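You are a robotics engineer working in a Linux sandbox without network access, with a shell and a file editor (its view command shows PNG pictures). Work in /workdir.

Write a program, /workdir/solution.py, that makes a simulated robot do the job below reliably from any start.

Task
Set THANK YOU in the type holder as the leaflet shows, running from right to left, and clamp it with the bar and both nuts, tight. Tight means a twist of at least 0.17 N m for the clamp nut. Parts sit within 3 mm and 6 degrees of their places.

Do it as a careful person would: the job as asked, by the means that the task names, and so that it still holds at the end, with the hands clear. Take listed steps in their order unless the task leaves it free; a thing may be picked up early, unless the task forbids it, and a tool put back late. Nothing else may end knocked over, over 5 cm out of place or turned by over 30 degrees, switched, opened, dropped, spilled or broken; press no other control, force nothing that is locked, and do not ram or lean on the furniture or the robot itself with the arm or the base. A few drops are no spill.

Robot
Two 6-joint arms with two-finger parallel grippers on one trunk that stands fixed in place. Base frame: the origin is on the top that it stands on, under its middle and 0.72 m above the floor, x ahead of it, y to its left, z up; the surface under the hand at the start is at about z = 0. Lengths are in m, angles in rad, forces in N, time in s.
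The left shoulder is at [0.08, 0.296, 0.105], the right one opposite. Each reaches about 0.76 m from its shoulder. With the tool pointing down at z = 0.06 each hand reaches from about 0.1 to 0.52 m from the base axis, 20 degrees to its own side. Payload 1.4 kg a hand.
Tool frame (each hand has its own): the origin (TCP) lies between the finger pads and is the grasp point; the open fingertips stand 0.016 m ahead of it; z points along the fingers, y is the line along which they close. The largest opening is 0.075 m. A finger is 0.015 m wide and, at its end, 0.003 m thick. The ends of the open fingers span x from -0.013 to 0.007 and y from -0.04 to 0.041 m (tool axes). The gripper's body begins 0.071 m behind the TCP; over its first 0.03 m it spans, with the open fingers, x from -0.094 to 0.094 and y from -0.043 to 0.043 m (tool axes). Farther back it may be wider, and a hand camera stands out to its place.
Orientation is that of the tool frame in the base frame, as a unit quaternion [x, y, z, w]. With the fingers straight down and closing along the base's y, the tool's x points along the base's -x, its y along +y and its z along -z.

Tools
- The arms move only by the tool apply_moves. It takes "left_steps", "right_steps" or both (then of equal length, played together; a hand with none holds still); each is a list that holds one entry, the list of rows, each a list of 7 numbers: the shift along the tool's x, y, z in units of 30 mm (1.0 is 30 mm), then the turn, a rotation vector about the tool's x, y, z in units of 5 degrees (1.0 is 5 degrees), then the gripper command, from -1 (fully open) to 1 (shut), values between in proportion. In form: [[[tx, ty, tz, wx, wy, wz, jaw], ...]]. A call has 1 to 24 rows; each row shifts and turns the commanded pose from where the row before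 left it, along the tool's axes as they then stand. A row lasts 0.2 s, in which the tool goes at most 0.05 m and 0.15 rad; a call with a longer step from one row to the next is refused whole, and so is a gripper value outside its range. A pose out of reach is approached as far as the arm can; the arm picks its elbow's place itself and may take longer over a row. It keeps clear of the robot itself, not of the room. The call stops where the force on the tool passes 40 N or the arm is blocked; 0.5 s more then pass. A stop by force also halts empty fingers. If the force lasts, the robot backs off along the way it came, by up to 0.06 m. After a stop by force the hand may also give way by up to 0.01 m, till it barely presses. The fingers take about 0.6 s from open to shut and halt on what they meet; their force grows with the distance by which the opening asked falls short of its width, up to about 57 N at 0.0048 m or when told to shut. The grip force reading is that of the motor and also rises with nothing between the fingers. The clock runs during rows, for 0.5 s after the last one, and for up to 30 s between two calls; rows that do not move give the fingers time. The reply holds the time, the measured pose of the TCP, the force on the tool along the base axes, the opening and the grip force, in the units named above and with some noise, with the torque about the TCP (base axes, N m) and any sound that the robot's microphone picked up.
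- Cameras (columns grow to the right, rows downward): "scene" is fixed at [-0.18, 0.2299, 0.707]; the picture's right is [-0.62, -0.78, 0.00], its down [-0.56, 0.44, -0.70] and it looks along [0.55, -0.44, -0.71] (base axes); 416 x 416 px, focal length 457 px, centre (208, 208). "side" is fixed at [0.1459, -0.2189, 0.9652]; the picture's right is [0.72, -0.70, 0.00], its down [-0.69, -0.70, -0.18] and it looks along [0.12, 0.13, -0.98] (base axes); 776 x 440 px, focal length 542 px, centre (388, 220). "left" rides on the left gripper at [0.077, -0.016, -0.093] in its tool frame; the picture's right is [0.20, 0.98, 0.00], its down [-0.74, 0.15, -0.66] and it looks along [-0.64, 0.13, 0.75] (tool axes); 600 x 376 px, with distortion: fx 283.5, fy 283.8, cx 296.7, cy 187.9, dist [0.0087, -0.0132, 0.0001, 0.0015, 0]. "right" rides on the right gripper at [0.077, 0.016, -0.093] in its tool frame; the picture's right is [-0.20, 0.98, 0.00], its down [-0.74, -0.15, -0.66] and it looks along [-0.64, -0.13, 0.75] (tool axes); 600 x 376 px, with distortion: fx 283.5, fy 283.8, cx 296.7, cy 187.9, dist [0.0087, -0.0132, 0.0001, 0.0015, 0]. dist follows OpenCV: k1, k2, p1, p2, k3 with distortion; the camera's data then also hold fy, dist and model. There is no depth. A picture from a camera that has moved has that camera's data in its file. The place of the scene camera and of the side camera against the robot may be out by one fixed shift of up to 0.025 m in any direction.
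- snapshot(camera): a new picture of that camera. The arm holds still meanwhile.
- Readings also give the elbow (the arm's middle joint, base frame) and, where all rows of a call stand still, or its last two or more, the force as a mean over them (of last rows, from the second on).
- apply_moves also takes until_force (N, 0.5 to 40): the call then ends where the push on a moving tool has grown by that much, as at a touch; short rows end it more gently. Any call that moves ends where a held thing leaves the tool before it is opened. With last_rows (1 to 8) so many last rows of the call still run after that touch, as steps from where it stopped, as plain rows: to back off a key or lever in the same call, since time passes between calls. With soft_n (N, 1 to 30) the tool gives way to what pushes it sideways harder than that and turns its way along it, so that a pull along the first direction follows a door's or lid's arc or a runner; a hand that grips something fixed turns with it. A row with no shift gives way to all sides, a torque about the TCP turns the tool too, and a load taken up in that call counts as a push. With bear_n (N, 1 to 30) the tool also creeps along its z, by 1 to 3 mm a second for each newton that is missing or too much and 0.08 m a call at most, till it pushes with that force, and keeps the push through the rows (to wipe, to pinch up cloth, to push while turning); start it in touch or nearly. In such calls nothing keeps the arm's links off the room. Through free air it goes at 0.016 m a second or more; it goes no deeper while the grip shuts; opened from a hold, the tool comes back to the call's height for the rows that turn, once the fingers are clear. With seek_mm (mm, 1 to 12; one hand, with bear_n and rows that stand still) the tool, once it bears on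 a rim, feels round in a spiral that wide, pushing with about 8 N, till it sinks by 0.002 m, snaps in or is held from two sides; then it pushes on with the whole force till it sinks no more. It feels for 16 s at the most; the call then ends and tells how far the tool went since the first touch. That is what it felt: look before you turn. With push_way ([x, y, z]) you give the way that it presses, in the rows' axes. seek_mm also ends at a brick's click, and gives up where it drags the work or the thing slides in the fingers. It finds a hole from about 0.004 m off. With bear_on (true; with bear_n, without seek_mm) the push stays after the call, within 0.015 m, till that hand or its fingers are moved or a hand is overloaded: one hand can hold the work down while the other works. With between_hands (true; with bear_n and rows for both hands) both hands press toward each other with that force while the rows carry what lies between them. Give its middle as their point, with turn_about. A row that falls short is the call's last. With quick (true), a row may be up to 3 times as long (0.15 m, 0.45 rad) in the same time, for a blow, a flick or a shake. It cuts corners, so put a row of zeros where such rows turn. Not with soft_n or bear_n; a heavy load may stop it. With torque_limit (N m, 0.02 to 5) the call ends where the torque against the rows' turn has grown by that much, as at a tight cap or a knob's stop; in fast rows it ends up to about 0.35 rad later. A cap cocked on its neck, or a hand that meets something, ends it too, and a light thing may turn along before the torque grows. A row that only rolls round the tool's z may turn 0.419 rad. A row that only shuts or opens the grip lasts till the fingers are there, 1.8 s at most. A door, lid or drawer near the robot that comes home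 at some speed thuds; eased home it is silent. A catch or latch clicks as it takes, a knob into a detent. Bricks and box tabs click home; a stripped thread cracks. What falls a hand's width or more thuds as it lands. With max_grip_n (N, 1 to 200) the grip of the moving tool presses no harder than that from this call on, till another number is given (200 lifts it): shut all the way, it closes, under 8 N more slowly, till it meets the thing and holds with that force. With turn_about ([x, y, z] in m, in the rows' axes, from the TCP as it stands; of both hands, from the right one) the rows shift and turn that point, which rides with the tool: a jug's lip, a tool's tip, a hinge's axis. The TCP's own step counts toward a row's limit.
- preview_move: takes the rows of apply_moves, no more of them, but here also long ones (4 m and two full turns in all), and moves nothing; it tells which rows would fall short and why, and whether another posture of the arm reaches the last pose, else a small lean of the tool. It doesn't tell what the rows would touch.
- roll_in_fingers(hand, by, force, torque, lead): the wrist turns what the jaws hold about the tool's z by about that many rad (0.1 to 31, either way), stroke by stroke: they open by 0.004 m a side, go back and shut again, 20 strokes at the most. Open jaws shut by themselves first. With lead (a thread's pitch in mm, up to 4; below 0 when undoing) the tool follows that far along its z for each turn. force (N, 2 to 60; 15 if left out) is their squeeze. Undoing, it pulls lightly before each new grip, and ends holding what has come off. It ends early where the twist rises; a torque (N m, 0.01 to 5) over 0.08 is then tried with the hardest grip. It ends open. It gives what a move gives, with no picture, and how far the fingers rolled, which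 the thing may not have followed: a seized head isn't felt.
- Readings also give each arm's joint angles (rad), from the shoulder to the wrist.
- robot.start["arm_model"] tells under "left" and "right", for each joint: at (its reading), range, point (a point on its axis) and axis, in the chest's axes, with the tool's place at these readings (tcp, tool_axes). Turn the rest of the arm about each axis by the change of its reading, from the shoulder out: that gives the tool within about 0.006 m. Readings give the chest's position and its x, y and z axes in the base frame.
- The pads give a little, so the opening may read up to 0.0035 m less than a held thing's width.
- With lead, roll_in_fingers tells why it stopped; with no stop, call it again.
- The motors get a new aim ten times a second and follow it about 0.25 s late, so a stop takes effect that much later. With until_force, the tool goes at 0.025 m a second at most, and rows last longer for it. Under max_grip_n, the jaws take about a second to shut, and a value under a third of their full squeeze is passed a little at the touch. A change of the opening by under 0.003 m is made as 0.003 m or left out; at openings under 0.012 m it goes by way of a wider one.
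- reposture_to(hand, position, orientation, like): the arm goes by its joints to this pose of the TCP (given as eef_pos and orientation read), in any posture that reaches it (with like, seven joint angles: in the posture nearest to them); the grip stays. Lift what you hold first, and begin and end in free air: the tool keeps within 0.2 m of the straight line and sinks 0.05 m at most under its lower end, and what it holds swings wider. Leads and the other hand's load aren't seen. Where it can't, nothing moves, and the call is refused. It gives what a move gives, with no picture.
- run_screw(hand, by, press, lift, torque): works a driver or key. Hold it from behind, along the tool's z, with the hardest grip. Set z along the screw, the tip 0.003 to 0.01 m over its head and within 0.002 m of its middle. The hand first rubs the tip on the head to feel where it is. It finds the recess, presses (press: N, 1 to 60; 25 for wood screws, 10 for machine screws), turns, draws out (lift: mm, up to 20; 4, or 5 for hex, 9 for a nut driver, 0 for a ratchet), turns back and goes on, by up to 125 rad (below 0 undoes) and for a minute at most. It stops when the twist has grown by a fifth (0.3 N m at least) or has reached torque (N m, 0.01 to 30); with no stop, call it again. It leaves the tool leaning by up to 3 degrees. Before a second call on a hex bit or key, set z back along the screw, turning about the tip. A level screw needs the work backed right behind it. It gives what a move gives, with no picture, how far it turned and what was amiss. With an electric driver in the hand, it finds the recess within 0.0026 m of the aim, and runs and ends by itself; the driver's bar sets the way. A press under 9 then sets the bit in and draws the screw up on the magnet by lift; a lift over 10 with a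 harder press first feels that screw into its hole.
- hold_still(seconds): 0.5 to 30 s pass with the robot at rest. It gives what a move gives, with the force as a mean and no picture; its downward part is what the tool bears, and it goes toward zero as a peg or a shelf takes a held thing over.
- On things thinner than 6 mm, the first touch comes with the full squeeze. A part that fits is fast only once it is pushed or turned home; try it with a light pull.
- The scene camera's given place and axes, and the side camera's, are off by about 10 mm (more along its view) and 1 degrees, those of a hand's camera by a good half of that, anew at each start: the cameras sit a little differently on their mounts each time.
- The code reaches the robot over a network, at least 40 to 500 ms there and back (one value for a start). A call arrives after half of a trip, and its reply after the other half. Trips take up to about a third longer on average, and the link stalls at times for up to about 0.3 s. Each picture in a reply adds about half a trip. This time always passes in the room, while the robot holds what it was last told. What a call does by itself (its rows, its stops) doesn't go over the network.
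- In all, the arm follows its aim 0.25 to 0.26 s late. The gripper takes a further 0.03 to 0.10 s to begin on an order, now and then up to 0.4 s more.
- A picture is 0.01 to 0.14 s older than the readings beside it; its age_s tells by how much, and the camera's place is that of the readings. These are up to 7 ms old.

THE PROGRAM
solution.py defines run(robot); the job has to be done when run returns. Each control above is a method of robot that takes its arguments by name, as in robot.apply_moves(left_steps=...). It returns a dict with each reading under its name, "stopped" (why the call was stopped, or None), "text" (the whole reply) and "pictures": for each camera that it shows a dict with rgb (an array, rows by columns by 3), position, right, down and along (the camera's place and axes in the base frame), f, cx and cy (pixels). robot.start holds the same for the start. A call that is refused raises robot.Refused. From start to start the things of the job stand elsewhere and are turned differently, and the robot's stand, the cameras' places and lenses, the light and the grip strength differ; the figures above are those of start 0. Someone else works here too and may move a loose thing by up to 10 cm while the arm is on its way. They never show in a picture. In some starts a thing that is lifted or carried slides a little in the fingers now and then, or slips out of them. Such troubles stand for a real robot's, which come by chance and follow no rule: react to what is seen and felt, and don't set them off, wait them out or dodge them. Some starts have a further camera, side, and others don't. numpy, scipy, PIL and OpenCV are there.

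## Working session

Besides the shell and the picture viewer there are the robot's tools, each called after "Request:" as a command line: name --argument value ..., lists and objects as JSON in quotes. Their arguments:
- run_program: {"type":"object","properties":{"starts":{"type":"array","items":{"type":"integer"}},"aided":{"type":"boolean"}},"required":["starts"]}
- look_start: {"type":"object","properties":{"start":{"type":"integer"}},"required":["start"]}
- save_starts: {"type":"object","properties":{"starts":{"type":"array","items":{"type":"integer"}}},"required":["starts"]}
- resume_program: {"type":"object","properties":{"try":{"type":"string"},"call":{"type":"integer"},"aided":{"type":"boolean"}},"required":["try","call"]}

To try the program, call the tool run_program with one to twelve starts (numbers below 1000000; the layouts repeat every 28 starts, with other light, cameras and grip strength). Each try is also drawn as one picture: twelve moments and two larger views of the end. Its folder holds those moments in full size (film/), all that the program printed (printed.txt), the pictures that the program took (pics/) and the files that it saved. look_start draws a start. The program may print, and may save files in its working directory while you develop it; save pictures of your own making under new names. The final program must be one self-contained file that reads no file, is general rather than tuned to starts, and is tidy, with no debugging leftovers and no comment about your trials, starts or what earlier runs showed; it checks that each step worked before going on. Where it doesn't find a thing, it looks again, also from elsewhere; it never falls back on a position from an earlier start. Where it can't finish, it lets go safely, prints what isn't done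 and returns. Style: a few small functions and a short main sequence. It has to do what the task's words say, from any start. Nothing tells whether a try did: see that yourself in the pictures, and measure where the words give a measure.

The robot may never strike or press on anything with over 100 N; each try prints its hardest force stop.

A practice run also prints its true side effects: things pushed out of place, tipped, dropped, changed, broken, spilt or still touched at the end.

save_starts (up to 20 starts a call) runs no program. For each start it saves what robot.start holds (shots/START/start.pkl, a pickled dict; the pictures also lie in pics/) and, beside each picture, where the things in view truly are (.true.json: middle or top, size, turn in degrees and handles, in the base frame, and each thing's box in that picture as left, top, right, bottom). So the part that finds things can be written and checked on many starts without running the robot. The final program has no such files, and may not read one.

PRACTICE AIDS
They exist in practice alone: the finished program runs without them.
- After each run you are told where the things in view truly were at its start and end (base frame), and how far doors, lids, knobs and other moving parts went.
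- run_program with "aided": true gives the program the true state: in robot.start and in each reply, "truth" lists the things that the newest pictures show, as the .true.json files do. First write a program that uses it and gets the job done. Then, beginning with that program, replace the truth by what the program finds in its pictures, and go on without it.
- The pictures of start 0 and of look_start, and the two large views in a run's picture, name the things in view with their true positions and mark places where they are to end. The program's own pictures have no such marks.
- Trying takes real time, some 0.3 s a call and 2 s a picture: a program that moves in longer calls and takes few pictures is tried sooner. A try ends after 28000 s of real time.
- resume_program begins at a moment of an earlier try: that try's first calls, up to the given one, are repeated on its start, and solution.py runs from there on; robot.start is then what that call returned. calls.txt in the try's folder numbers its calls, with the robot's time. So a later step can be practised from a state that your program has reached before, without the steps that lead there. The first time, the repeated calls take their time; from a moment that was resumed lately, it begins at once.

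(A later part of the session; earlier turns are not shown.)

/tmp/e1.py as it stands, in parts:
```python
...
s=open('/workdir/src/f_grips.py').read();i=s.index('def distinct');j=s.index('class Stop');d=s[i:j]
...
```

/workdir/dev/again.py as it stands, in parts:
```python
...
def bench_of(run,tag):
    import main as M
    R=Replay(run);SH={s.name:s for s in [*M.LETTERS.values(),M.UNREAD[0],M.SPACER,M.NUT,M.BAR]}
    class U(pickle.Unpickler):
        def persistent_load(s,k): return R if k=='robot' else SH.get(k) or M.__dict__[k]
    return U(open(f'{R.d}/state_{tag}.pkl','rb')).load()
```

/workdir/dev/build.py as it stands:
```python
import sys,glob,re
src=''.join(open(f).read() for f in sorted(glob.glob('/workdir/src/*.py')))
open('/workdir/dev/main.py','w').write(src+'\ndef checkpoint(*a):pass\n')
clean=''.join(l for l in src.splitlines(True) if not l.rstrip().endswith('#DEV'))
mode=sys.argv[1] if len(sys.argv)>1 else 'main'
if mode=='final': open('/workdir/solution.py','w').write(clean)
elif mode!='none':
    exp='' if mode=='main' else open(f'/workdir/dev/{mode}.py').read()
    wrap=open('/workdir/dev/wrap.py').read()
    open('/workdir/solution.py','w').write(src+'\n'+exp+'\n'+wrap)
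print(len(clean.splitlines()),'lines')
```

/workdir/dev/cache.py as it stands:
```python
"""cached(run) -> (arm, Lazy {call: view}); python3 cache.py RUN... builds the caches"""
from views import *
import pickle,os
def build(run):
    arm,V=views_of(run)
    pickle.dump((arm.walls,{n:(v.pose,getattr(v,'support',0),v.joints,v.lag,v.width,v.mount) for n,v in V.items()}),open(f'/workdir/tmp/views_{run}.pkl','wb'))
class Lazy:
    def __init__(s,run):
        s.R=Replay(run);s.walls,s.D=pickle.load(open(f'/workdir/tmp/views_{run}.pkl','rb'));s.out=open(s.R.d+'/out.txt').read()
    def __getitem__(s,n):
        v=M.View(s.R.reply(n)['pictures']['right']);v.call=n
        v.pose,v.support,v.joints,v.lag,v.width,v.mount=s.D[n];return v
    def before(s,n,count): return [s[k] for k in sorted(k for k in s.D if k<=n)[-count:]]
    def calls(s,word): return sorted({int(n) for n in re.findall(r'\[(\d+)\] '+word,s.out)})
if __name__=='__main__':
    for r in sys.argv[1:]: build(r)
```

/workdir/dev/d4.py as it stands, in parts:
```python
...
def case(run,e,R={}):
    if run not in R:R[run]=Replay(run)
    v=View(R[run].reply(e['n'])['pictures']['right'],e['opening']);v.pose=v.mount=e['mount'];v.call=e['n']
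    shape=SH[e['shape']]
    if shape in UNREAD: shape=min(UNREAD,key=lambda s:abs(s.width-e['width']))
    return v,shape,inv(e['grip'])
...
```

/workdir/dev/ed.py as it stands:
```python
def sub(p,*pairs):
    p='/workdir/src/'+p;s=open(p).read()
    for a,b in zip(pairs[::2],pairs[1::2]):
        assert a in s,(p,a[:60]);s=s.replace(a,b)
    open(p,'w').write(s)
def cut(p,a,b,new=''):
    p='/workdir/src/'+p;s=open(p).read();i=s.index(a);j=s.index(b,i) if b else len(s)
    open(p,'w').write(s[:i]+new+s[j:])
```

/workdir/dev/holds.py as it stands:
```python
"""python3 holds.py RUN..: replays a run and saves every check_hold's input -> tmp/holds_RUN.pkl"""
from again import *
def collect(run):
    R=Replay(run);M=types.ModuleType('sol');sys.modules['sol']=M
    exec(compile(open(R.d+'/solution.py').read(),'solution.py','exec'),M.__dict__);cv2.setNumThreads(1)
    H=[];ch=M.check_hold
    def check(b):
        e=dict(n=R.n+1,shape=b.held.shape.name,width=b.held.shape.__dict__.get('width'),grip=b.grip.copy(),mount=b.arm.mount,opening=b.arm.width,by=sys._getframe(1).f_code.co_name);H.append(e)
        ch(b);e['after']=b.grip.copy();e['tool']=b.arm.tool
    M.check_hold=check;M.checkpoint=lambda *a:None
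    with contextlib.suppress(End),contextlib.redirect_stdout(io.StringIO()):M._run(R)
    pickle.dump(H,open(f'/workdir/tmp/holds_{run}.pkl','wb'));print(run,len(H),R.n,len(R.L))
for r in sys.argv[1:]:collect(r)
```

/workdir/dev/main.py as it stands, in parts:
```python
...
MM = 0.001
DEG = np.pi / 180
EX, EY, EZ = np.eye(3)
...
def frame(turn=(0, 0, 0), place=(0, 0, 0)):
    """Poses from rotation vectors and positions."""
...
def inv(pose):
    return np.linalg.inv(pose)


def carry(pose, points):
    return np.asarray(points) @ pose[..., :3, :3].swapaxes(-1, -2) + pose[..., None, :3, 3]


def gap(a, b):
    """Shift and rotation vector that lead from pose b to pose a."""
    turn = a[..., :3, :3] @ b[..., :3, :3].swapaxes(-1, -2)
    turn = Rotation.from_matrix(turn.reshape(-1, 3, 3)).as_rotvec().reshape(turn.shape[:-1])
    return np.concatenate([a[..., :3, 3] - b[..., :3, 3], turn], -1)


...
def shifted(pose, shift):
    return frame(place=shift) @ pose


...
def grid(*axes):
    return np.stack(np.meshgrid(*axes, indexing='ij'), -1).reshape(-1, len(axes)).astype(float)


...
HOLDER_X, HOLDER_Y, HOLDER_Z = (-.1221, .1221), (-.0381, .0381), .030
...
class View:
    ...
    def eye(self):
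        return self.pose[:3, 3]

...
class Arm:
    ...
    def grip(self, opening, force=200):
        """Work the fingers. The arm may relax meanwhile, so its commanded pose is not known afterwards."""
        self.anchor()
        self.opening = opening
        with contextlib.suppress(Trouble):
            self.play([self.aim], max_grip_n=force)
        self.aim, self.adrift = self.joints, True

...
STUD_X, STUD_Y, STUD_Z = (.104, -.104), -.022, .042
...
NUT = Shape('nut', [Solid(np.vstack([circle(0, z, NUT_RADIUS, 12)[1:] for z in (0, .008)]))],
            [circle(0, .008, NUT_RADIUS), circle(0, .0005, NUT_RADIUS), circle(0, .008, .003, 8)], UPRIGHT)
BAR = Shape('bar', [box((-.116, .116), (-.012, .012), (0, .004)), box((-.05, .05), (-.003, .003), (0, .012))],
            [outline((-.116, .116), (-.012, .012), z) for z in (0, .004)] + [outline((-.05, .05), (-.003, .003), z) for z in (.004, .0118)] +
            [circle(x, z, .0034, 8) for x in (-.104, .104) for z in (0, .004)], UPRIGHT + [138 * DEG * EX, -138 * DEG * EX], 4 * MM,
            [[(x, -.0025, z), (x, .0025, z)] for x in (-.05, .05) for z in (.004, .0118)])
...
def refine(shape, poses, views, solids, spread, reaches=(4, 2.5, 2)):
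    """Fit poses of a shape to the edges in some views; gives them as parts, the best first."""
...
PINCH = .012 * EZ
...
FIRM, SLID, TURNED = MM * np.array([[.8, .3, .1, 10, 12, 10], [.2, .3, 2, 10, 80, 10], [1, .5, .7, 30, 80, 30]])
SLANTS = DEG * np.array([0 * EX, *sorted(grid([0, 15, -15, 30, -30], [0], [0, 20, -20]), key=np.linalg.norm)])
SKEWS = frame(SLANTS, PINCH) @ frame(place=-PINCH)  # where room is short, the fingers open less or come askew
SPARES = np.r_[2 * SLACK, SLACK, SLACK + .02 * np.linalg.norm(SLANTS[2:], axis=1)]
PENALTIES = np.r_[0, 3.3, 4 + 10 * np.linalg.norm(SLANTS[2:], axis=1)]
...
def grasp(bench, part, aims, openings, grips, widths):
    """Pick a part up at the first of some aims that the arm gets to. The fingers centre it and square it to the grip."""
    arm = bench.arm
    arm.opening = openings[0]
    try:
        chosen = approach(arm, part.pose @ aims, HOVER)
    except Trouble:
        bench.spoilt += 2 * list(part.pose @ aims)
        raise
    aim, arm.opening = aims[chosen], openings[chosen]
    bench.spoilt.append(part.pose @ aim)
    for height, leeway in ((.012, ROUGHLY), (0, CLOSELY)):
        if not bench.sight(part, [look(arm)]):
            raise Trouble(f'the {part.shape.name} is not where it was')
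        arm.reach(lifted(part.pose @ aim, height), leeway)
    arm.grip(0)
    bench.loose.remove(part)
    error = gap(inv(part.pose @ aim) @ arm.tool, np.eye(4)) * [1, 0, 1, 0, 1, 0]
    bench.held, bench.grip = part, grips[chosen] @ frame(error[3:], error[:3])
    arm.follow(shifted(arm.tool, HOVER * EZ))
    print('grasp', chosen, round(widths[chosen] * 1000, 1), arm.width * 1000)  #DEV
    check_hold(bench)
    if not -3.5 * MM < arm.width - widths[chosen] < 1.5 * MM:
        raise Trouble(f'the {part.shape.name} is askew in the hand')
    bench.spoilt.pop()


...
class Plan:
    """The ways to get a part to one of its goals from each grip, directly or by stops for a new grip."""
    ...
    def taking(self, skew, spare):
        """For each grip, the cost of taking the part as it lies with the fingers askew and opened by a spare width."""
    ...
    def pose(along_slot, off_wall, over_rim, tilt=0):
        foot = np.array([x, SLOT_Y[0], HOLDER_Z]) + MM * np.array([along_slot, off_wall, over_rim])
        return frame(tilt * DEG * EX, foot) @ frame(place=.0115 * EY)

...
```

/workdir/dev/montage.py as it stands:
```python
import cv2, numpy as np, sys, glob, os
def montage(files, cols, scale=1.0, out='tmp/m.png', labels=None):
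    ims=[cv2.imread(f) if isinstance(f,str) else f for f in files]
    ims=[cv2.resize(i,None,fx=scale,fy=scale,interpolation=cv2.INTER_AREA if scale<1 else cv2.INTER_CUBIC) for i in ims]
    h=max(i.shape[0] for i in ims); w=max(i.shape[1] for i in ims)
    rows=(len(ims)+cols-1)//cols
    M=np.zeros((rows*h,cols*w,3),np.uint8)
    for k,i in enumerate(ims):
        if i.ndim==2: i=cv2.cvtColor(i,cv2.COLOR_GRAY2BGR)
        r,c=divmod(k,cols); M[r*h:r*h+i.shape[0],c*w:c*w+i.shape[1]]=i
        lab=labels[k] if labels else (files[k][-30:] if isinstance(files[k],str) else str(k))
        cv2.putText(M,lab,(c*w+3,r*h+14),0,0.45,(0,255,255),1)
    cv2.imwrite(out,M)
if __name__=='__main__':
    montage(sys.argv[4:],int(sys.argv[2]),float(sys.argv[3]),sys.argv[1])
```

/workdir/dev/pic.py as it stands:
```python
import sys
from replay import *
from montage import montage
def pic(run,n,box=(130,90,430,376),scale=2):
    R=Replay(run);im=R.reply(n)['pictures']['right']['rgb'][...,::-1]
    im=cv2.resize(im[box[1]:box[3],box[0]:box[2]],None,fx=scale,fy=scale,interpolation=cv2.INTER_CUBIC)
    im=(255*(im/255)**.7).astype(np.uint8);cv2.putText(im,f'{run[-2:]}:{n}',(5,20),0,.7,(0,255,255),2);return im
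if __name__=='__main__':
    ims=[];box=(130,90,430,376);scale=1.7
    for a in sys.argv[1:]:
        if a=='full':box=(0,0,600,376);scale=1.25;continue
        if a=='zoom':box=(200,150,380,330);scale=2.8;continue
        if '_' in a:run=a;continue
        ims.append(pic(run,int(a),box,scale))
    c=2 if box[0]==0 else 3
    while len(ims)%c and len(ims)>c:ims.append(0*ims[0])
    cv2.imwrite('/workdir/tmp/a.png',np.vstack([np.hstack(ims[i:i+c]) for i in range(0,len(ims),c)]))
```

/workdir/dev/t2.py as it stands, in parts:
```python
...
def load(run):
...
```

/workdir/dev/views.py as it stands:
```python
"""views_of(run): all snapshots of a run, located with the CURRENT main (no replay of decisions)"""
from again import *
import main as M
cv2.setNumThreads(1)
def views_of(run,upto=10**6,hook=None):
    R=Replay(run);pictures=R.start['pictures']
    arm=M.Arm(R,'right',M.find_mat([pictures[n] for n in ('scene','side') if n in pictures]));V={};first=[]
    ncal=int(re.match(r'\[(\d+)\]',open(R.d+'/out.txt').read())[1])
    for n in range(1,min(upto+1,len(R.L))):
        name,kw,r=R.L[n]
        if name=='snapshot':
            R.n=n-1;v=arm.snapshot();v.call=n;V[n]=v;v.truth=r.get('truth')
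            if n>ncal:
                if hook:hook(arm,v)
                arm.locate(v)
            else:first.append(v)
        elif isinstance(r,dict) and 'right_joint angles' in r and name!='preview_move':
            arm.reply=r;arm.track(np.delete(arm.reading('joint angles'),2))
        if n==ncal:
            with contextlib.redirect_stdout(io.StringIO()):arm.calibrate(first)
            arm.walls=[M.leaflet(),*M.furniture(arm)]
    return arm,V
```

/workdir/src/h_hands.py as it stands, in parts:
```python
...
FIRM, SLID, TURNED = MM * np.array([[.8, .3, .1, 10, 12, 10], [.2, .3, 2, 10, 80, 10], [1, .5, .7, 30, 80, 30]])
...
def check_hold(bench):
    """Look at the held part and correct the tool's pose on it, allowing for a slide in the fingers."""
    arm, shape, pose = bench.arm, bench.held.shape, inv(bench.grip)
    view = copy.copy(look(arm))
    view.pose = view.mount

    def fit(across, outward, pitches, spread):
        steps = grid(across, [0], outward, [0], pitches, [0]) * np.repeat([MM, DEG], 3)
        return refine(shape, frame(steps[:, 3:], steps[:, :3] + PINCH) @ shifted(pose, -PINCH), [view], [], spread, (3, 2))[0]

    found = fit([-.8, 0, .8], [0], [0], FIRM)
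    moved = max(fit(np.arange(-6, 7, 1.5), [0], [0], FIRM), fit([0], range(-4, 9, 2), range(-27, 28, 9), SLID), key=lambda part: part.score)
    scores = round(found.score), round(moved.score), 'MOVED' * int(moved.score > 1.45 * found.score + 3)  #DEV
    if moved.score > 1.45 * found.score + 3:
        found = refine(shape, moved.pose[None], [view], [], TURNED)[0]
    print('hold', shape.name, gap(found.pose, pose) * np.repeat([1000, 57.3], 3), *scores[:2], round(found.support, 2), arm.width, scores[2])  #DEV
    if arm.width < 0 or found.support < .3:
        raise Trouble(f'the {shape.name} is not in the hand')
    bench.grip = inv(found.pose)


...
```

```bash
cd /workdir/dev; python3 - <<'E'
from ed import *
sub('h_hands.py',"""    arm.grip(0)
    bench.loose.remove(part)
    error = gap(inv(part.pose @ aim) @ arm.tool, np.eye(4)) * [1, 0, 1, 0, 1, 0]
""","""    error = gap(inv(part.pose @ aim) @ arm.tool, np.eye(4)) * [1, 0, 1, 0, 1, 0]
    arm.grip(0)
    bench.loose.remove(part)
""")
E
python3 build.py none
cat > d6.py <<'E'
from again import *
from main import *
import glob
goals=frame(np.outer([0, np.pi], EZ), [0, STUD_Y, HOLDER_Z])[:, None];seen=set()
for f in sorted(glob.glob('../runs/03[4-9]_*/state_0.pkl'))[::-1]:
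    run=f.split('/')[2];l=int(run.split('start')[1])%28
    if l in seen:continue
    seen.add(l);b=bench_of(run,0);part=[p for p in b.loose if p.shape is BAR][0];b.spoilt=[]
    b.loose=[p for p in b.loose if p.shape in (BAR,NUT)]
    p=Plan(b,part,goals);out=[]
    for i,(pen,skew,spare) in enumerate(zip(PENALTIES,SKEWS,SPARES)):
        if SLANTS[i,2]:continue
        t=p.taking(skew,spare)+pen
        out.append('%d:%.1f/%.1f'%(round(SLANTS[i,0]/DEG),(t+p.final).min(),t[p.widths==.006].min()))
        if i==0:
            out.append('diag %.1f'%t[p.widths!=.006].min())
            if (t+p.final).min()<3:break
    print(run,l,(part.middle*1000).round(),part.pose[:3,2],*out,flush=True)
E
OMP_NUM_THREADS=1 timeout 550 python3 d6.py; cat ../tmp/h[12].txt
```

```text
1895 lines
039_start163 23 [  0. 120.  24.] [ 0. -0.  1.] 0:0.3/0.3 diag 2.2
039_start162 22 [-16. 147.  20.] [-0.05 -0.    1.  ] 0:0.4/0.4 diag 2.3
039_start157 17 [-19. 194.   6.] [-0.   -0.03  1.  ] 0:inf/inf diag inf 0:inf/inf 15:inf/inf -15:inf/inf 30:inf/inf -30:inf/inf
039_start153 13 [-13. 104.  21.] [ 0.06 -0.01  1.  ] 0:0.4/0.4 diag 2.1
039_start148 8 [  9. 171.  14.] [0.   0.29 0.96] 0:inf/inf diag 1.8 0:inf/inf 15:inf/inf -15:inf/inf 30:inf/inf -30:inf/inf
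039_start147 7 [ -0. 120.  24.] [ 0. -0.  1.] 0:0.3/0.3 diag 2.2
039_start145 5 [ 13. 136.  23.] [-0.09  0.37  0.92] 0:inf/inf diag 1.6 0:inf/inf 15:inf/inf -15:inf/inf 30:inf/inf -30:inf/inf
038_start139 27 [ 46. 163.  14.] [ 0.   -0.01  1.  ] 0:0.3/0.3 diag inf
038_start133 21 [  0. 120.  24.] [-0. -0.  1.] 0:0.3/0.3 diag 2.2
038_start128 16 [  0. 120.  24.] [-0. -0.  1.] 0:0.5/0.5 diag 2.2
038_start127 15 [ -7. 110.  24.] [-0.   -0.01  1.  ] 0:0.3/0.3 diag 2.2
038_start122 10 [  0. 120.  24.] [ 0.   -0.01  1.  ] 0:0.3/0.3 diag 2.2
038_start116 4 [ 12. 199.   7.] [-0.03 -0.68 -0.74] 0:inf/inf diag 3.3 0:inf/inf 15:inf/inf -15:inf/inf 30:inf/inf -30:inf/inf
038_start113 1 [  0. 120.  24.] [-0. -0.  1.] 0:0.3/0.3 diag 2.2
036_start95 11 [ 18. 161.  18.] [-0.    0.37  0.93] 0:inf/inf diag 1.4 0:inf/inf 15:inf/inf -15:inf/inf 30:inf/inf -30:inf/inf
036_start84 0 [ 61. 135.  24.] [-0.08 -0.    1.  ] 0:0.5/0.5 diag 2.2
036_start115 3 [ -0. 120.  24.] [ 0.   -0.01  1.  ] 0:0.3/0.3 diag 2.2
034_start81 25 [  0. 120.  24.] [-0. -0.  1.] 0:0.3/0.3 diag 2.2
034_start74 18 [  0. 120.  24.] [-0. -0.  1.] 0:0.3/0.3 diag 2.2
034_start70 14 [  0. 120.  24.] [-0.   -0.01  1.  ] 0:0.3/0.3 diag 2.2
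034_start68 12 [ -9. 128.  14.] [-0. -0.  1.] 0:0.3/0.3 diag inf
034_start65 9 [  0. 120.  24.] [-0.   -0.01  1.  ] 0:0.3/0.3 diag 2.2
```

```bash
cd /workdir/dev; ls -la ../tmp/holds_*; ps aux | grep holds.py | head -3; OMP_NUM_THREADS=1 python3 d4.py 039_start157 903 920 982 | grep ' 0 \['
```

```text
-rw-r--r-- 1 agent agent 32109 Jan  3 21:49 ../tmp/holds_034_start68.pkl
-rw-r--r-- 1 agent agent 28968 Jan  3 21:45 ../tmp/holds_034_start81.pkl
-rw-r--r-- 1 agent agent 33155 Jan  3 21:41 ../tmp/holds_038_start113.pkl
-rw-r--r-- 1 agent agent 24372 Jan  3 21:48 ../tmp/holds_039_start148.pkl
-rw-r--r-- 1 agent agent 41076 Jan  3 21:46 ../tmp/holds_039_start157.pkl
agent     8740  0.0  0.0   4324  2696 ?        S    21:51   0:00 grep holds.py
903 0 [ 3.4  -0.06  1.01] [0.46 1.26 0.21] 50 0.82
920 0 [ 3.05 -0.2   1.22] [-0.09  0.23  0.2 ] 49 0.81
982 0 [ 3.46  0.24 -1.5 ] [-0.37 -0.14 -0.21] 41 0.75
```

View /workdir/tmp/a.png

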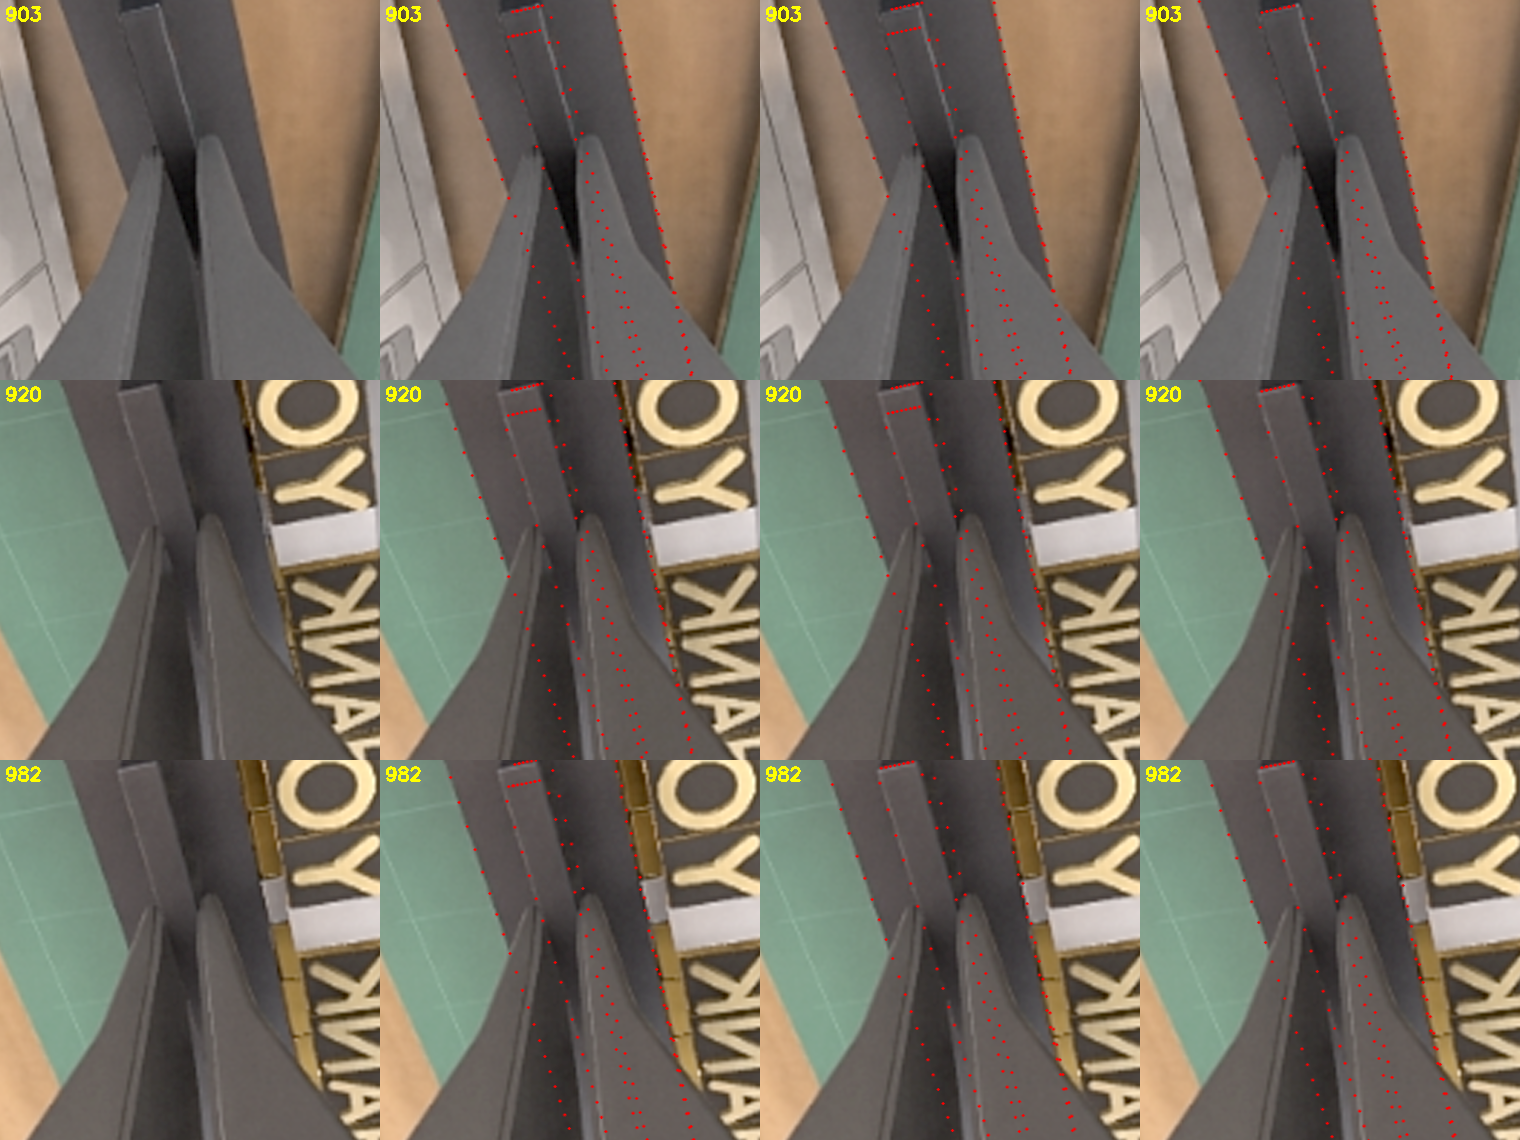

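```bash
cd /workdir/dev; cat > d7.py <<'E'
from d4 import *
import glob
tot=0
for f in sorted(glob.glob('../tmp/holds_*.pkl')):
    run=f[13:-4]
    for e in pickle.load(open(f,'rb')):
        view,shape,pose=case(run,e);tot+=1
        def fit(across, outward, pitches, spread):
            steps = grid(across, [0], outward, [0], pitches, [0]) * np.repeat([MM, DEG], 3)
            return refine(shape, frame(steps[:, 3:], steps[:, :3] + PINCH) @ shifted(pose, -PINCH), [view], [], spread, (3, 2))[0]
        def tell(p):
            d=p.pose@inv(pose);s=(carry(d,PINCH[None])[0]-PINCH)*1000
            return '(%4.1f %4.1f %3.0f: %3.0f %.2f)'%(s[0],s[2],gap(p.pose,pose)[4]/DEG,p.score,p.support)
        a=fit([-.8,0,.8],[0],[0],FIRM);b=fit(np.arange(-7.5,8,1.5),[0],[0],FIRM);c=fit([0], range(-4, 9, 2), range(-27, 28, 9), SLID)
        if b.score>a.score+2 or c.score>a.score+7:print(run,e['n'],shape.name,e['by'],tell(a),tell(b),tell(c),'MOVED'*int(max(b.score,c.score)>1.45*a.score+3),flush=True)
print(tot)
E
OMP_NUM_THREADS=1 timeout 550 python3 d7.py
```

```text
034_start68 548 U seat_type ( 0.1 -0.0   1:  26 0.63) (-0.3  0.0  -0:  27 0.65) ( 0.7 -0.8   3:  33 0.70) 
034_start68 613 spacer grasp ( 1.0  0.0  -0:  -3 0.28) ( 3.1  0.0   0:  26 0.82) ( 1.3  2.9   0:  21 0.74) MOVED
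034_start68 704 bar peck (-0.2  0.0   0:  38 0.71) ( 0.1 -0.0  -0:  38 0.70) ( 0.2 -3.3   5:  48 0.79) 
034_start81 201 unread letter grasp (-0.0 -0.1  -0:  19 0.56) ( 0.0 -0.1  -0:  22 0.59) ( 0.1 -1.4   8:  25 0.63) 
034_start81 357 N grasp ( 0.0 -0.0  -0:   4 0.38) ( 2.8 -0.1  -1:  33 0.62) (-0.0  3.1  -7:  34 0.64) MOVED
034_start81 361 N seat_type (-0.1  0.0   1:  25 0.56) ( 0.1  0.0   1:  25 0.56) ( 0.5 -0.3   5:  38 0.66) 
034_start81 364 N seat_type ( 0.1 -0.0   0:  30 0.60) ( 0.3  0.0   1:  31 0.61) ( 0.6 -0.4   5:  38 0.66) 
034_start81 601 U grasp (-0.2  0.0   1:  21 0.58) ( 0.7  0.0  -1:  24 0.59) ( 0.1  1.0  -1:  28 0.65) 
034_start81 697 bar peck (-0.0  0.0  -0:  49 0.77) (-0.0  0.0  -0:  48 0.77) (-0.2  2.0   1:  56 0.83) 
034_start81 706 bar peck (-0.0  0.1  -1:  43 0.73) (-0.0  0.1  -1:  43 0.73) (-0.3  2.7   1:  57 0.84) 
038_start113 462 Y grasp (-1.8 -0.0   1:  16 0.58) (-2.1 -0.0   0:  18 0.62) (-0.1 -2.6   1:  27 0.74) MOVED
038_start113 543 O seat_type (-0.2  0.0   1:  30 0.60) (-0.1  0.0   0:  33 0.63) (-0.3  0.0   2:  37 0.66) 
038_start113 675 spacer seat_type (-0.2 -0.0  -0:  18 0.62) (-0.1 -0.1  -1:  21 0.66) ( 0.2 -0.5  -2:  23 0.70) 
039_start148 131 T grasp ( 0.2 -0.0   0:  14 0.57) ( 1.0  0.0  -1:  15 0.56) (-1.0  3.0  -1:  26 0.74) MOVED
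039_start148 253 N grasp (-0.3 -0.0   0:  22 0.53) (-0.6  0.1   1:  30 0.60) (-0.3 -0.4   2:  31 0.60) 
039_start148 295 K grasp (-0.4 -0.1  -0:  27 0.60) (-0.9  0.1   1:  34 0.66) (-0.3 -0.6   2:  35 0.66) 
039_start148 564 spacer seat_type ( 0.1  0.0   0:  20 0.66) ( 0.3 -0.0  -1:  23 0.70) ( 0.2  0.4  -2:  27 0.78) 
039_start148 607 bar grasp ( 0.8  0.2  -0: -23 0.09) (-3.8 -0.2   0: -16 0.12) (-0.0  2.6  -1:  -6 0.28) MOVED
039_start148 612 bar set_down ( 1.1  0.2  -0: -19 0.13) (-3.7 -0.2   0: -13 0.18) (-0.1  2.5   0:  -3 0.31) MOVED
039_start157 402 N grasp (-1.2 -0.1   1:  22 0.62) (-1.3 -0.1   0:  23 0.63) ( 1.0 -2.8   1:  30 0.71) 
039_start157 453 K grasp (-1.0 -0.0   0:  38 0.69) (-1.3  0.0   1:  42 0.73) (-0.2 -1.3   2:  43 0.74) 
039_start157 508 spacer grasp ( 0.0 -0.0  -0: -10 0.21) (-7.4 -0.1  -1:  12 0.58) ( 0.4 -1.3 -29:  11 0.54) MOVED
039_start157 782 spacer grasp (-2.2 -0.0   0:  -1 0.33) (-6.5  0.1   0:  17 0.64) ( 0.8  4.5 -30:  18 0.66) MOVED
039_start157 903 bar grasp ( 0.4 -0.1   0:  37 0.70) ( 3.7 -0.1   0:  48 0.82) (-0.2  1.7   2:  39 0.73) 
039_start157 908 bar peck (-0.1 -0.1   0:  30 0.63) ( 3.4 -0.3   1:  40 0.73) (-0.1 -0.0   1:  28 0.62) 
039_start157 920 bar peck ( 0.1  0.2  -0:  38 0.72) ( 3.5  0.1  -0:  49 0.82) ( 0.0  0.4  -1:  39 0.72) 
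039_start157 922 bar peck ( 0.0  0.1  -0:  35 0.69) ( 3.3  0.0  -0:  47 0.80) ( 0.0  0.3   0:  34 0.68) 
039_start157 927 bar peck (-0.1  0.3  -1:  23 0.57) ( 3.1  0.4  -1:  33 0.67) ( 0.3  1.6   7:  26 0.59) 
039_start157 929 bar peck (-0.0  0.1  -0:  28 0.62) ( 3.1  0.1  -0:  42 0.75) (-0.2  0.9   1:  28 0.62) 
039_start157 935 bar peck ( 0.2  0.2  -1:  28 0.62) ( 3.2  0.2  -0:  37 0.71) ( 0.1  0.4  -1:  30 0.64) 
039_start157 937 bar peck (-0.0 -0.1   0:  32 0.66) ( 3.0 -0.0   0:  48 0.82) (-0.1  0.2   1:  32 0.66) 
039_start157 940 bar peck (-0.2  0.2  -0:  27 0.61) ( 2.8  0.2  -0:  40 0.73) ( 0.4  0.0   6:  26 0.60) 
039_start157 942 bar peck ( 0.2  0.1  -0:  25 0.59) ( 3.0  0.1  -0:  36 0.70) ( 0.0  0.3  -1:  25 0.60) 
039_start157 945 bar peck ( 0.2  0.0  -0:  34 0.68) ( 2.9  0.0  -0:  47 0.80) (-0.0  0.3   0:  34 0.68) 
039_start157 947 bar peck (-0.0 -0.0   0:  34 0.68) ( 2.7  0.1  -0:  45 0.79) (-0.0 -0.1   0:  35 0.69) 
039_start157 956 bar peck (-0.0 -0.0   0:  35 0.69) ( 2.8  0.0  -0:  47 0.80) ( 0.2 -0.8  -1:  34 0.69) 
039_start157 958 bar peck (-0.1 -0.0   0:  35 0.70) ( 2.8  0.0  -0:  49 0.83) ( 0.2 -0.9  -1:  36 0.71) 
039_start157 961 bar peck (-0.0 -0.1   0:  35 0.69) ( 2.8  0.0  -0:  46 0.79) ( 0.0 -0.3   0:  35 0.70) 
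039_start157 963 bar peck ( 0.1 -0.1   0:  37 0.71) ( 2.9 -0.0  -0:  48 0.81) (-0.0  0.1   1:  37 0.71) 
039_start157 975 bar peck (-0.2  0.2  -0:  28 0.63) ( 2.6  0.2  -1:  44 0.78) ( 0.3  3.6  16:  29 0.59) 
039_start157 977 bar peck (-0.0 -0.1   0:  34 0.68) ( 3.0 -0.0   0:  48 0.81) (-0.0 -0.0   1:  34 0.68) 
039_start157 980 bar peck (-0.0  0.2  -0:  27 0.62) ( 2.9  0.1  -0:  38 0.72) ( 0.1  0.0  -2:  29 0.63) 
039_start157 982 bar peck ( 0.1 -0.2   0:  25 0.59) ( 3.0 -0.2   0:  39 0.72) (-0.0  0.1   1:  26 0.60) MOVED
299
```

```bash
cd /workdir/dev; pkill -f holds.py; python3 - <<'E'
from ed import *
cut('h_hands.py',"    found = fit([-.8, 0, .8], [0], [0], FIRM)","    print('hold'","""    kept, across = (fit(shifts, [0], [0], FIRM) for shifts in ([-.8, 0, .8], np.arange(-6, 7, 1.5)))
    moved = max(across, fit([0], range(-4, 9, 2), range(-18, 19, 9), SLID), key=lambda part: part.score)
    scores = round(kept.score), round(moved.score), 'MOVED' * int(moved.score > 1.45 * kept.score + 3)  #DEV
    if moved.score > 1.45 * kept.score + 3:
        found = refine(shape, moved.pose[None], [view], [], TURNED)[0]
    else:
        found = across if across.score > kept.score + 4 else kept
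""")
E
sed -n 10,36p ../src/h_hands.py; python3 build.py none; awk -F'[][]' '$2>=60' ../runs/039_start145/out.txt | grep -E 'plan|set_down|bars|CHECK|examine False' | cut -c1-140
```

```text
PENALTIES = np.r_[0, 3.3, 4 + 10 * np.linalg.norm(SLANTS[2:], axis=1)]


def check_hold(bench):
    """Look at the held part and correct the tool's pose on it, allowing for a slide in the fingers."""
    arm, shape, pose = bench.arm, bench.held.shape, inv(bench.grip)
    view = copy.copy(look(arm))
    view.pose = view.mount

    def fit(across, outward, pitches, spread):
        steps = grid(across, [0], outward, [0], pitches, [0]) * np.repeat([MM, DEG], 3)
        return refine(shape, frame(steps[:, 3:], steps[:, :3] + PINCH) @ shifted(pose, -PINCH), [view], [], spread, (3, 2))[0]

    kept, across = (fit(shifts, [0], [0], FIRM) for shifts in ([-.8, 0, .8], np.arange(-6, 7, 1.5)))
    moved = max(across, fit([0], range(-4, 9, 2), range(-18, 19, 9), SLID), key=lambda part: part.score)
    scores = round(kept.score), round(moved.score), 'MOVED' * int(moved.score > 1.45 * kept.score + 3)  #DEV
    if moved.score > 1.45 * kept.score + 3:
        found = refine(shape, moved.pose[None], [view], [], TURNED)[0]
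    else:
        found = across if across.score > kept.score + 4 else kept
    print('hold', shape.name, gap(found.pose, pose) * np.repeat([1000, 57.3], 3), *scores[:2], round(found.support, 2), arm.width, scores[2])  #DEV
    if arm.width < 0 or found.support < .3:
        raise Trouble(f'the {shape.name} is not in the hand')
    bench.grip = inv(found.pose)


def grasp(bench, part, aims, openings, grips, widths):
1897 lines
[72] bars [(array([ 13.28, 136.09,  23.03]), 490), (array([-114.85,   98.64,    4.39]), -112), (array([119.33, 178.45,   8.21]), 34)]
[72] CHECKPOINT 0 call 72 t 117.2
[84] plan spacer 0 0.5 way 0 1 0.0 tool z [-0.01 -0.   -1.  ] [ 1.1  2.5 28.5]
[116] CHECKPOINT 1 call 116 t 234.6
[128] plan unread letter 144 16.1 way 0 2 0.8 tool z [ 0.32  0.02 -0.95] [-14.71   2.5   16.29]
[144] set_down 0 [179.18   4.7   14.6 ] [-0.87  0.5   0.  ] [-0.26  0.15 -0.95]
[163] plan unread letter 48 10.7 way 0 1 3.2 tool z [ 0.58 -0.33 -0.75] [-13.32   2.5   26.53]
[180] set_down 0 [171.54   7.33   9.92] [-0.15  0.25  0.96] [-0.25  0.44 -0.86]
[201] plan T 0 0.7 way 0 1 0.2 tool z [-0.06  0.09 -0.99] [-3.45  2.5  28.43]
[236] CHECKPOINT 2 call 236 t 532.3
[248] plan H 0 0.5 way 0 1 0.0 tool z [ 0.    0.01 -1.  ] [-3.3  2.5 28.5]
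[283] CHECKPOINT 3 call 283 t 625.7
[294] plan A 0 0.9 way 0 1 0.3 tool z [ 0.1   0.   -0.99] [-5.65  2.5  28.43]
[324] CHECKPOINT 4 call 324 t 703.5
[336] plan N 12 6.4 way 0 2 0.5 tool z [ 0.04  0.27 -0.96] [ 0.    3.31 23.04]
[354] set_down 0 [120.  90.   8.] [0. 0. 1.] [ 0.14  0.24 -0.96]
[374] plan N 0 1.8 way 0 1 1.2 tool z [-0.1   0.04 -0.99] [-2.35  2.5  28.43]
[407] CHECKPOINT 5 call 407 t 883.7
[419] plan K 0 0.5 way 0 1 0.0 tool z [ 0. -0. -1.] [-2.2  2.5 28.5]
[452] CHECKPOINT 6 call 452 t 970.6
[465] plan spacer 12 6.7 way 0 2 0.4 tool z [ 0.11  0.17 -0.98] [-1.39  2.5  29.24]
[483] set_down 0 [120.  90.   8.] [0. 0. 1.] [ 0.2   0.   -0.98]
[502] plan spacer 0 1.6 way 0 1 1.0 tool z [ 0.11  0.   -0.99] [-5.65  2.5  28.43]
[537] CHECKPOINT 7 call 537 t 1147.6
[548] plan Y 0 0.5 way 0 1 0.0 tool z [ 0. -0. -1.] [-2.2  2.5 28.5]
[580] CHECKPOINT 8 call 580 t 1231.2
[591] plan O 0 0.9 way 0 1 0.3 tool z [-0.01  0.1  -0.99] [-5.65  2.5  28.43]
[620] CHECKPOINT 9 call 620 t 1309.0
[631] examine False U spacer [-154.82   96.62   18.59] 175 7 0.39 3
[698] bars [(array([ 14.16, 134.45,  19.97]), 650), (array([-0.  , 42.63, 17.39]), 182), (array([-377.83,  -76.5 ,   19.9 ]), -77)]
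[708] plan U 0 3.1 way 0 2 1.0 tool z [ 0.34  0.23 -0.91] [-7.08  2.5  29.46]
[741] CHECKPOINT 10 call 741 t 1543.8
[754] plan spacer 12 10.0 way 0 2 2.3 tool z [ 0.22  0.6  -0.77] [ 0.   12.71 20.69]
[785] set_down 0 [120.  90.   8.] [0. 0. 1.] [ 0.33  0.56 -0.76]
[808] plan spacer 0 1.5 way 0 1 0.9 tool z [-0.09  0.05 -0.99] [-5.65  2.5  28.43]
[844] CHECKPOINT 11 call 844 t 1770.1
[859] plan bar 0 1.3 way 0 2 0.8 tool z [ 0.1   0.08 -0.99] [-22.08   0.    22.42]
[906] CHECKPOINT 12 call 906 t 1883.9
[917] plan nut 6 7.1 way 0 2 1.5 tool z [ 0.17  0.3  -0.94] [-1.05 -1.82 20.28]
[937] set_down 0 [ 0. 90.  8.] [0. 0. 1.] [ 0.17  0.3  -0.94]
[957] plan nut 0 1.0 way 0 2 1.0 tool z [ 0.  0. -1.] [-1.73  1.   19.  ]
[1128] CHECKPOINT 13 call 1128 t 2434.3
[1138] plan nut 6 7.0 way 0 2 1.5 tool z [ 0.    0.34 -0.94] [-0.   -4.1  20.28]
[1155] set_down 0 [-1.18 90.68 12.17] [ 0.3  -0.17  0.94] [-0.  0. -1.]
[1174] plan nut 0 0.8 way 0 2 0.8 tool z [ 0.  0. -1.] [ 2. -0. 19.]
```

```bash
cd /workdir; awk -F'[][]' '$2>=60' runs/039_start153/out.txt | grep -E 'set_down|bars|CHECK|examine False|inspect|clamp' | cut -c1-190; echo; awk -F'[][]' '$2>=116 && $2<290' runs/039_start157/out.txt | grep -E 'plan|set_down|bars|CHECK|examine False|inspect|clamp|RETRY' | cut -c1-190; grep -E '^\[7[0-9]\] examine' runs/039_start145/out.txt;  grep -E '^\[6[0-9]\] examine' runs/039_start15[37]/out.txt | cut -c14-
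```

```text
[67] bars [(array([-12.84, 104.18,  21.2 ]), 491), (array([-129.54,  141.45,   27.29]), -32), (array([-331.3 ,  -54.63,   21.62]), -130)]
[67] CHECKPOINT 0 call 67 t 102.6
[110] CHECKPOINT 1 call 110 t 222.4
[122] examine False T nut [224.19  45.97  11.8 ] 9 -24 0.15 3
[191] bars [(array([-10.86, 112.76,   5.54]), 74), (array([ 0.97, 32.39, 11.69]), 49), (array([-338.4 ,  -39.88,   15.15]), -156)]
[237] CHECKPOINT 2 call 237 t 479.0
[282] CHECKPOINT 3 call 282 t 568.6
[332] CHECKPOINT 4 call 332 t 668.8
[375] CHECKPOINT 5 call 375 t 757.2
[418] CHECKPOINT 6 call 418 t 838.8
[464] CHECKPOINT 7 call 464 t 928.7
[511] CHECKPOINT 8 call 511 t 1021.9
[554] CHECKPOINT 9 call 554 t 1107.5
[599] CHECKPOINT 10 call 599 t 1195.6
[647] CHECKPOINT 11 call 647 t 1295.3
[662] inspect bar [  2.68   1.31   8.5  -40.41  15.73  -1.87] 20 0.38
[728] bars [(array([-3.55, 34.79, 16.92]), 120), (array([ -67.77, -256.42,    1.45]), -27), (array([-12.65, 104.26,  20.96]), 371)]
[728] examine False nut nut [-150.73  173.36   10.61] 37 19 0.64 3
[744] inspect bar [-0.05  0.18 -0.17  0.77 -0.1  -0.03] 286 0.66
[791] inspect bar [ 0.48 -0.52 -0.26  1.56  0.02 -0.07] 268 0.63
[791] CHECKPOINT 12 call 791 t 1583.7
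[824] set_down 0 [ 0.   87.43 15.84] [0.   0.64 0.77] [ 0.    0.24 -0.97]
[999] CHECKPOINT 13 call 999 t 2102.3
[1084] clamp: the nut is not where it was
[1124] set_down 0 [ 0.   87.43 15.84] [0.   0.64 0.77] [ 0.  0. -1.]
[1331] THANK YOU is set and clamped.

[116] CHECKPOINT 1 call 116 t 219.5
[128] examine False T T [300.27  93.16   7.98] 2 -18 0.28 3
[193] bars [(array([-19.4 , 194.22,   6.1 ]), 601), (array([ 1.21, 41.94, 17.16]), 160), (array([-144.03,  199.08,   -2.21]), 83)]
[204] plan T 12 8.7 way 0 2 2.2 tool z [ 0.4   0.49 -0.77] [ 0.    7.71 25.19]
[223] set_down 0 [ 0.   84.33 14.15] [0.   0.53 0.84] [ 0.    0.13 -0.99]
[245] plan T 0 0.5 way 0 1 0.0 tool z [-0.   -0.01 -1.  ] [-2.2  2.5 28.5]
[269] RETRY
[288] CHECKPOINT 2 call 288 t 560.4
[72] examine True None H [-169.98   17.36   19.14] 0 171 0.76 4
[72] examine True None K [-219.99   17.47   19.2 ] 0 130 0.71 4
[72] examine True None O [-148.62  -29.81   19.09] 0 160 0.73 4
[72] examine True None A [161.25 -59.61  19.06] 0 168 0.74 4
[72] examine True None U [-149.32   87.1    19.08] 0 151 0.73 4
[72] examine True None N [169.55 118.04  19.52] 0 136 0.7 4
[72] examine True None Y [195.51 -50.37  18.99] 0 135 0.73 4
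[72] examine True None nut [-163.79  185.83    4.13] 0 81 0.81 4
[72] examine True None unread letter [283.03  59.75   6.55] 90 49 0.73 3
[72] examine True None spacer [242.33  22.69  17.78] 0 92 0.8 4
[72] examine True None nut [143.12 165.77  12.21] 0 67 0.87 4
[72] examine True None spacer [-132.15 -144.22   10.32] 0 97 0.72 4
t153/out.txt:[67] examine True None N [166.9   64.54  19.32] 0 150 0.68 4
t153/out.txt:[67] examine True None K [-219.94   17.4    19.53] 0 121 0.67 4
t153/out.txt:[67] examine True None H [-170.01   17.34   19.12] 0 140 0.68 4
t153/out.txt:[67] examine True None O [-146.12  -53.79   19.2 ] 0 164 0.7 4
t153/out.txt:[67] examine True None U [-165.13   70.85   19.09] 0 133 0.67 4
t153/out.txt:[67] examine True None Y [226.26 -66.57  18.9 ] 0 132 0.69 4
t153/out.txt:[67] examine True None T [220.98  36.57  19.06] 0 80 0.63 4
t153/out.txt:[67] examine True None A [177.62 -17.49  19.06] 0 103 0.64 4
t153/out.txt:[67] examine True None nut [-150.6   173.03   10.64] 41 52 0.67 4
t153/out.txt:[67] examine True None spacer [-219.89   77.56   18.13] 0 48 0.59 4
t153/out.txt:[67] examine True None nut [169.52 174.91  10.02] 32 23 0.63 3
t153/out.txt:[67] examine True None spacer [-215.29  -89.8     9.96] 0 76 0.69 4
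t153/out.txt:[67] examine True None spacer [276.47  43.23  10.12] 0 48 0.66 4
t157/out.txt:[69] examine True None H [-169.87   17.67   19.15] 0 163 0.75 4
t157/out.txt:[69] examine True None K [-219.99   17.68   18.94] 0 165 0.76 4
t157/out.txt:[69] examine True None Y [220.14 -42.55  18.91] 0 154 0.77 4
t157/out.txt:[69] examine True None N [202.92  57.7   19.13] 0 163 0.74 4
t157/out.txt:[69] examine True None O [-149.46  -58.12   18.67] 0 180 0.77 4
t157/out.txt:[69] examine True None A [158.5  -26.81  18.97] 0 163 0.76 4
t157/out.txt:[69] examine True None U [-113.58   87.03   18.98] 0 149 0.77 4
t157/out.txt:[69] examine True None T [300.49  91.6   11.07] 1 115 0.74 4
t157/out.txt:[69] examine True None nut [182.15 136.89  11.92] 0 88 0.86 4
t157/out.txt:[69] examine True None spacer [-219.94   77.63   18.01] 0 87 0.79 4
t157/out.txt:[69] examine True None spacer [249.88  96.08  18.  ] 0 109 0.82 4
t157/out.txt:[69] examine True None nut [-181.82  136.76   11.98] 0 67 0.79 4
t157/out.txt:[69] examine True None spacer [-220.    -42.47   17.97] 0 74 0.75 3
```

```bash
cd /workdir; grep -E '^\[(191|728|10[01][0-9]|107.|108.|80.)\] (examine|sight|bars)' runs/039_start153/out.txt | cut -c1-120; grep -E '^\[193\] examine' runs/039_start157/out.txt | grep ' T '; cd dev; (OMP_NUM_THREADS=1 timeout 550 python3 cache.py 039_start157 039_start145 > ../tmp/c147.txt 2>&1 &) ; OMP_NUM_THREADS=1 timeout 550 python3 cache.py 039_start153; python3 pic.py 039_start153 full 122 662 1010 1084
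```

```text
[191] bars [(array([-10.86, 112.76,   5.54]), 74), (array([ 0.97, 32.39, 11.69]), 49), (array([-338.4 ,  -39.88,   15.15
[191] examine True O O [-146.26  -53.77   19.12] 0 119 0.7 3
[191] examine True N N [167.27  64.65  18.81] 1 63 0.65 2
[191] examine True H H [-169.66   17.48   19.04] 0 71 0.68 2
[191] examine True U U [-165.16   70.74   19.31] 0 139 0.67 4
[191] examine True Y Y [226.22 -66.49  19.44] 0 81 0.67 3
[191] examine True K K [-219.89   17.21   19.24] 0 117 0.66 4
[191] examine True A A [177.46 -17.43  19.15] 0 119 0.67 4
[191] examine True nut nut [-150.5   172.92   11.01] 39 26 0.61 3
[191] examine True spacer spacer [-219.84   77.38   18.21] 1 72 0.63 4
[191] examine True nut nut [168.85 174.84   9.84] 30 57 0.69 4
[191] examine True spacer spacer [276.02  43.41  10.12] 1 41 0.68 2
[191] examine True None T [215.71 -27.5   19.17] 0 70 0.65 3
[728] bars [(array([-3.55, 34.79, 16.92]), 120), (array([ -67.77, -256.42,    1.45]), -27), (array([-12.65, 104.26,  20.
[728] examine True nut nut [169.02 175.29   9.51] 29 53 0.68 4
[728] examine False nut nut [-150.73  173.36   10.61] 37 19 0.64 3
[802] examine True nut nut [169.33 175.36   9.35] 29 41 0.61 3
[806] sight nut [-0.73  0.58  0.14  0.22  0.2  -0.11] 11 0.58 0.63
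[1080] examine True nut nut [-150.35  174.24    9.74] 35 43 0.63 3
[1084] sight nut [-0.6   0.08  0.15 -0.04  1.32 -0.91] 4 0.44 0.77
[193] examine True None T [363.81 138.95  11.28] 1 102 0.76 3Traceback (most recent call last):
  File "/workdir/dev/pic.py", line 14, in <module>
    ims.append(pic(run,int(a),box,scale))
               ~~~^^^^^^^^^^^^^^^^^^^^^^
  File "/workdir/dev/pic.py", line 5, in pic
    R=Replay(run);im=R.reply(n)['pictures']['right']['rgb'][...,::-1]
                     ~~~~~~~~~~~~~~~~~~~~~~^^^^^^^^^
KeyError: 'right'
```

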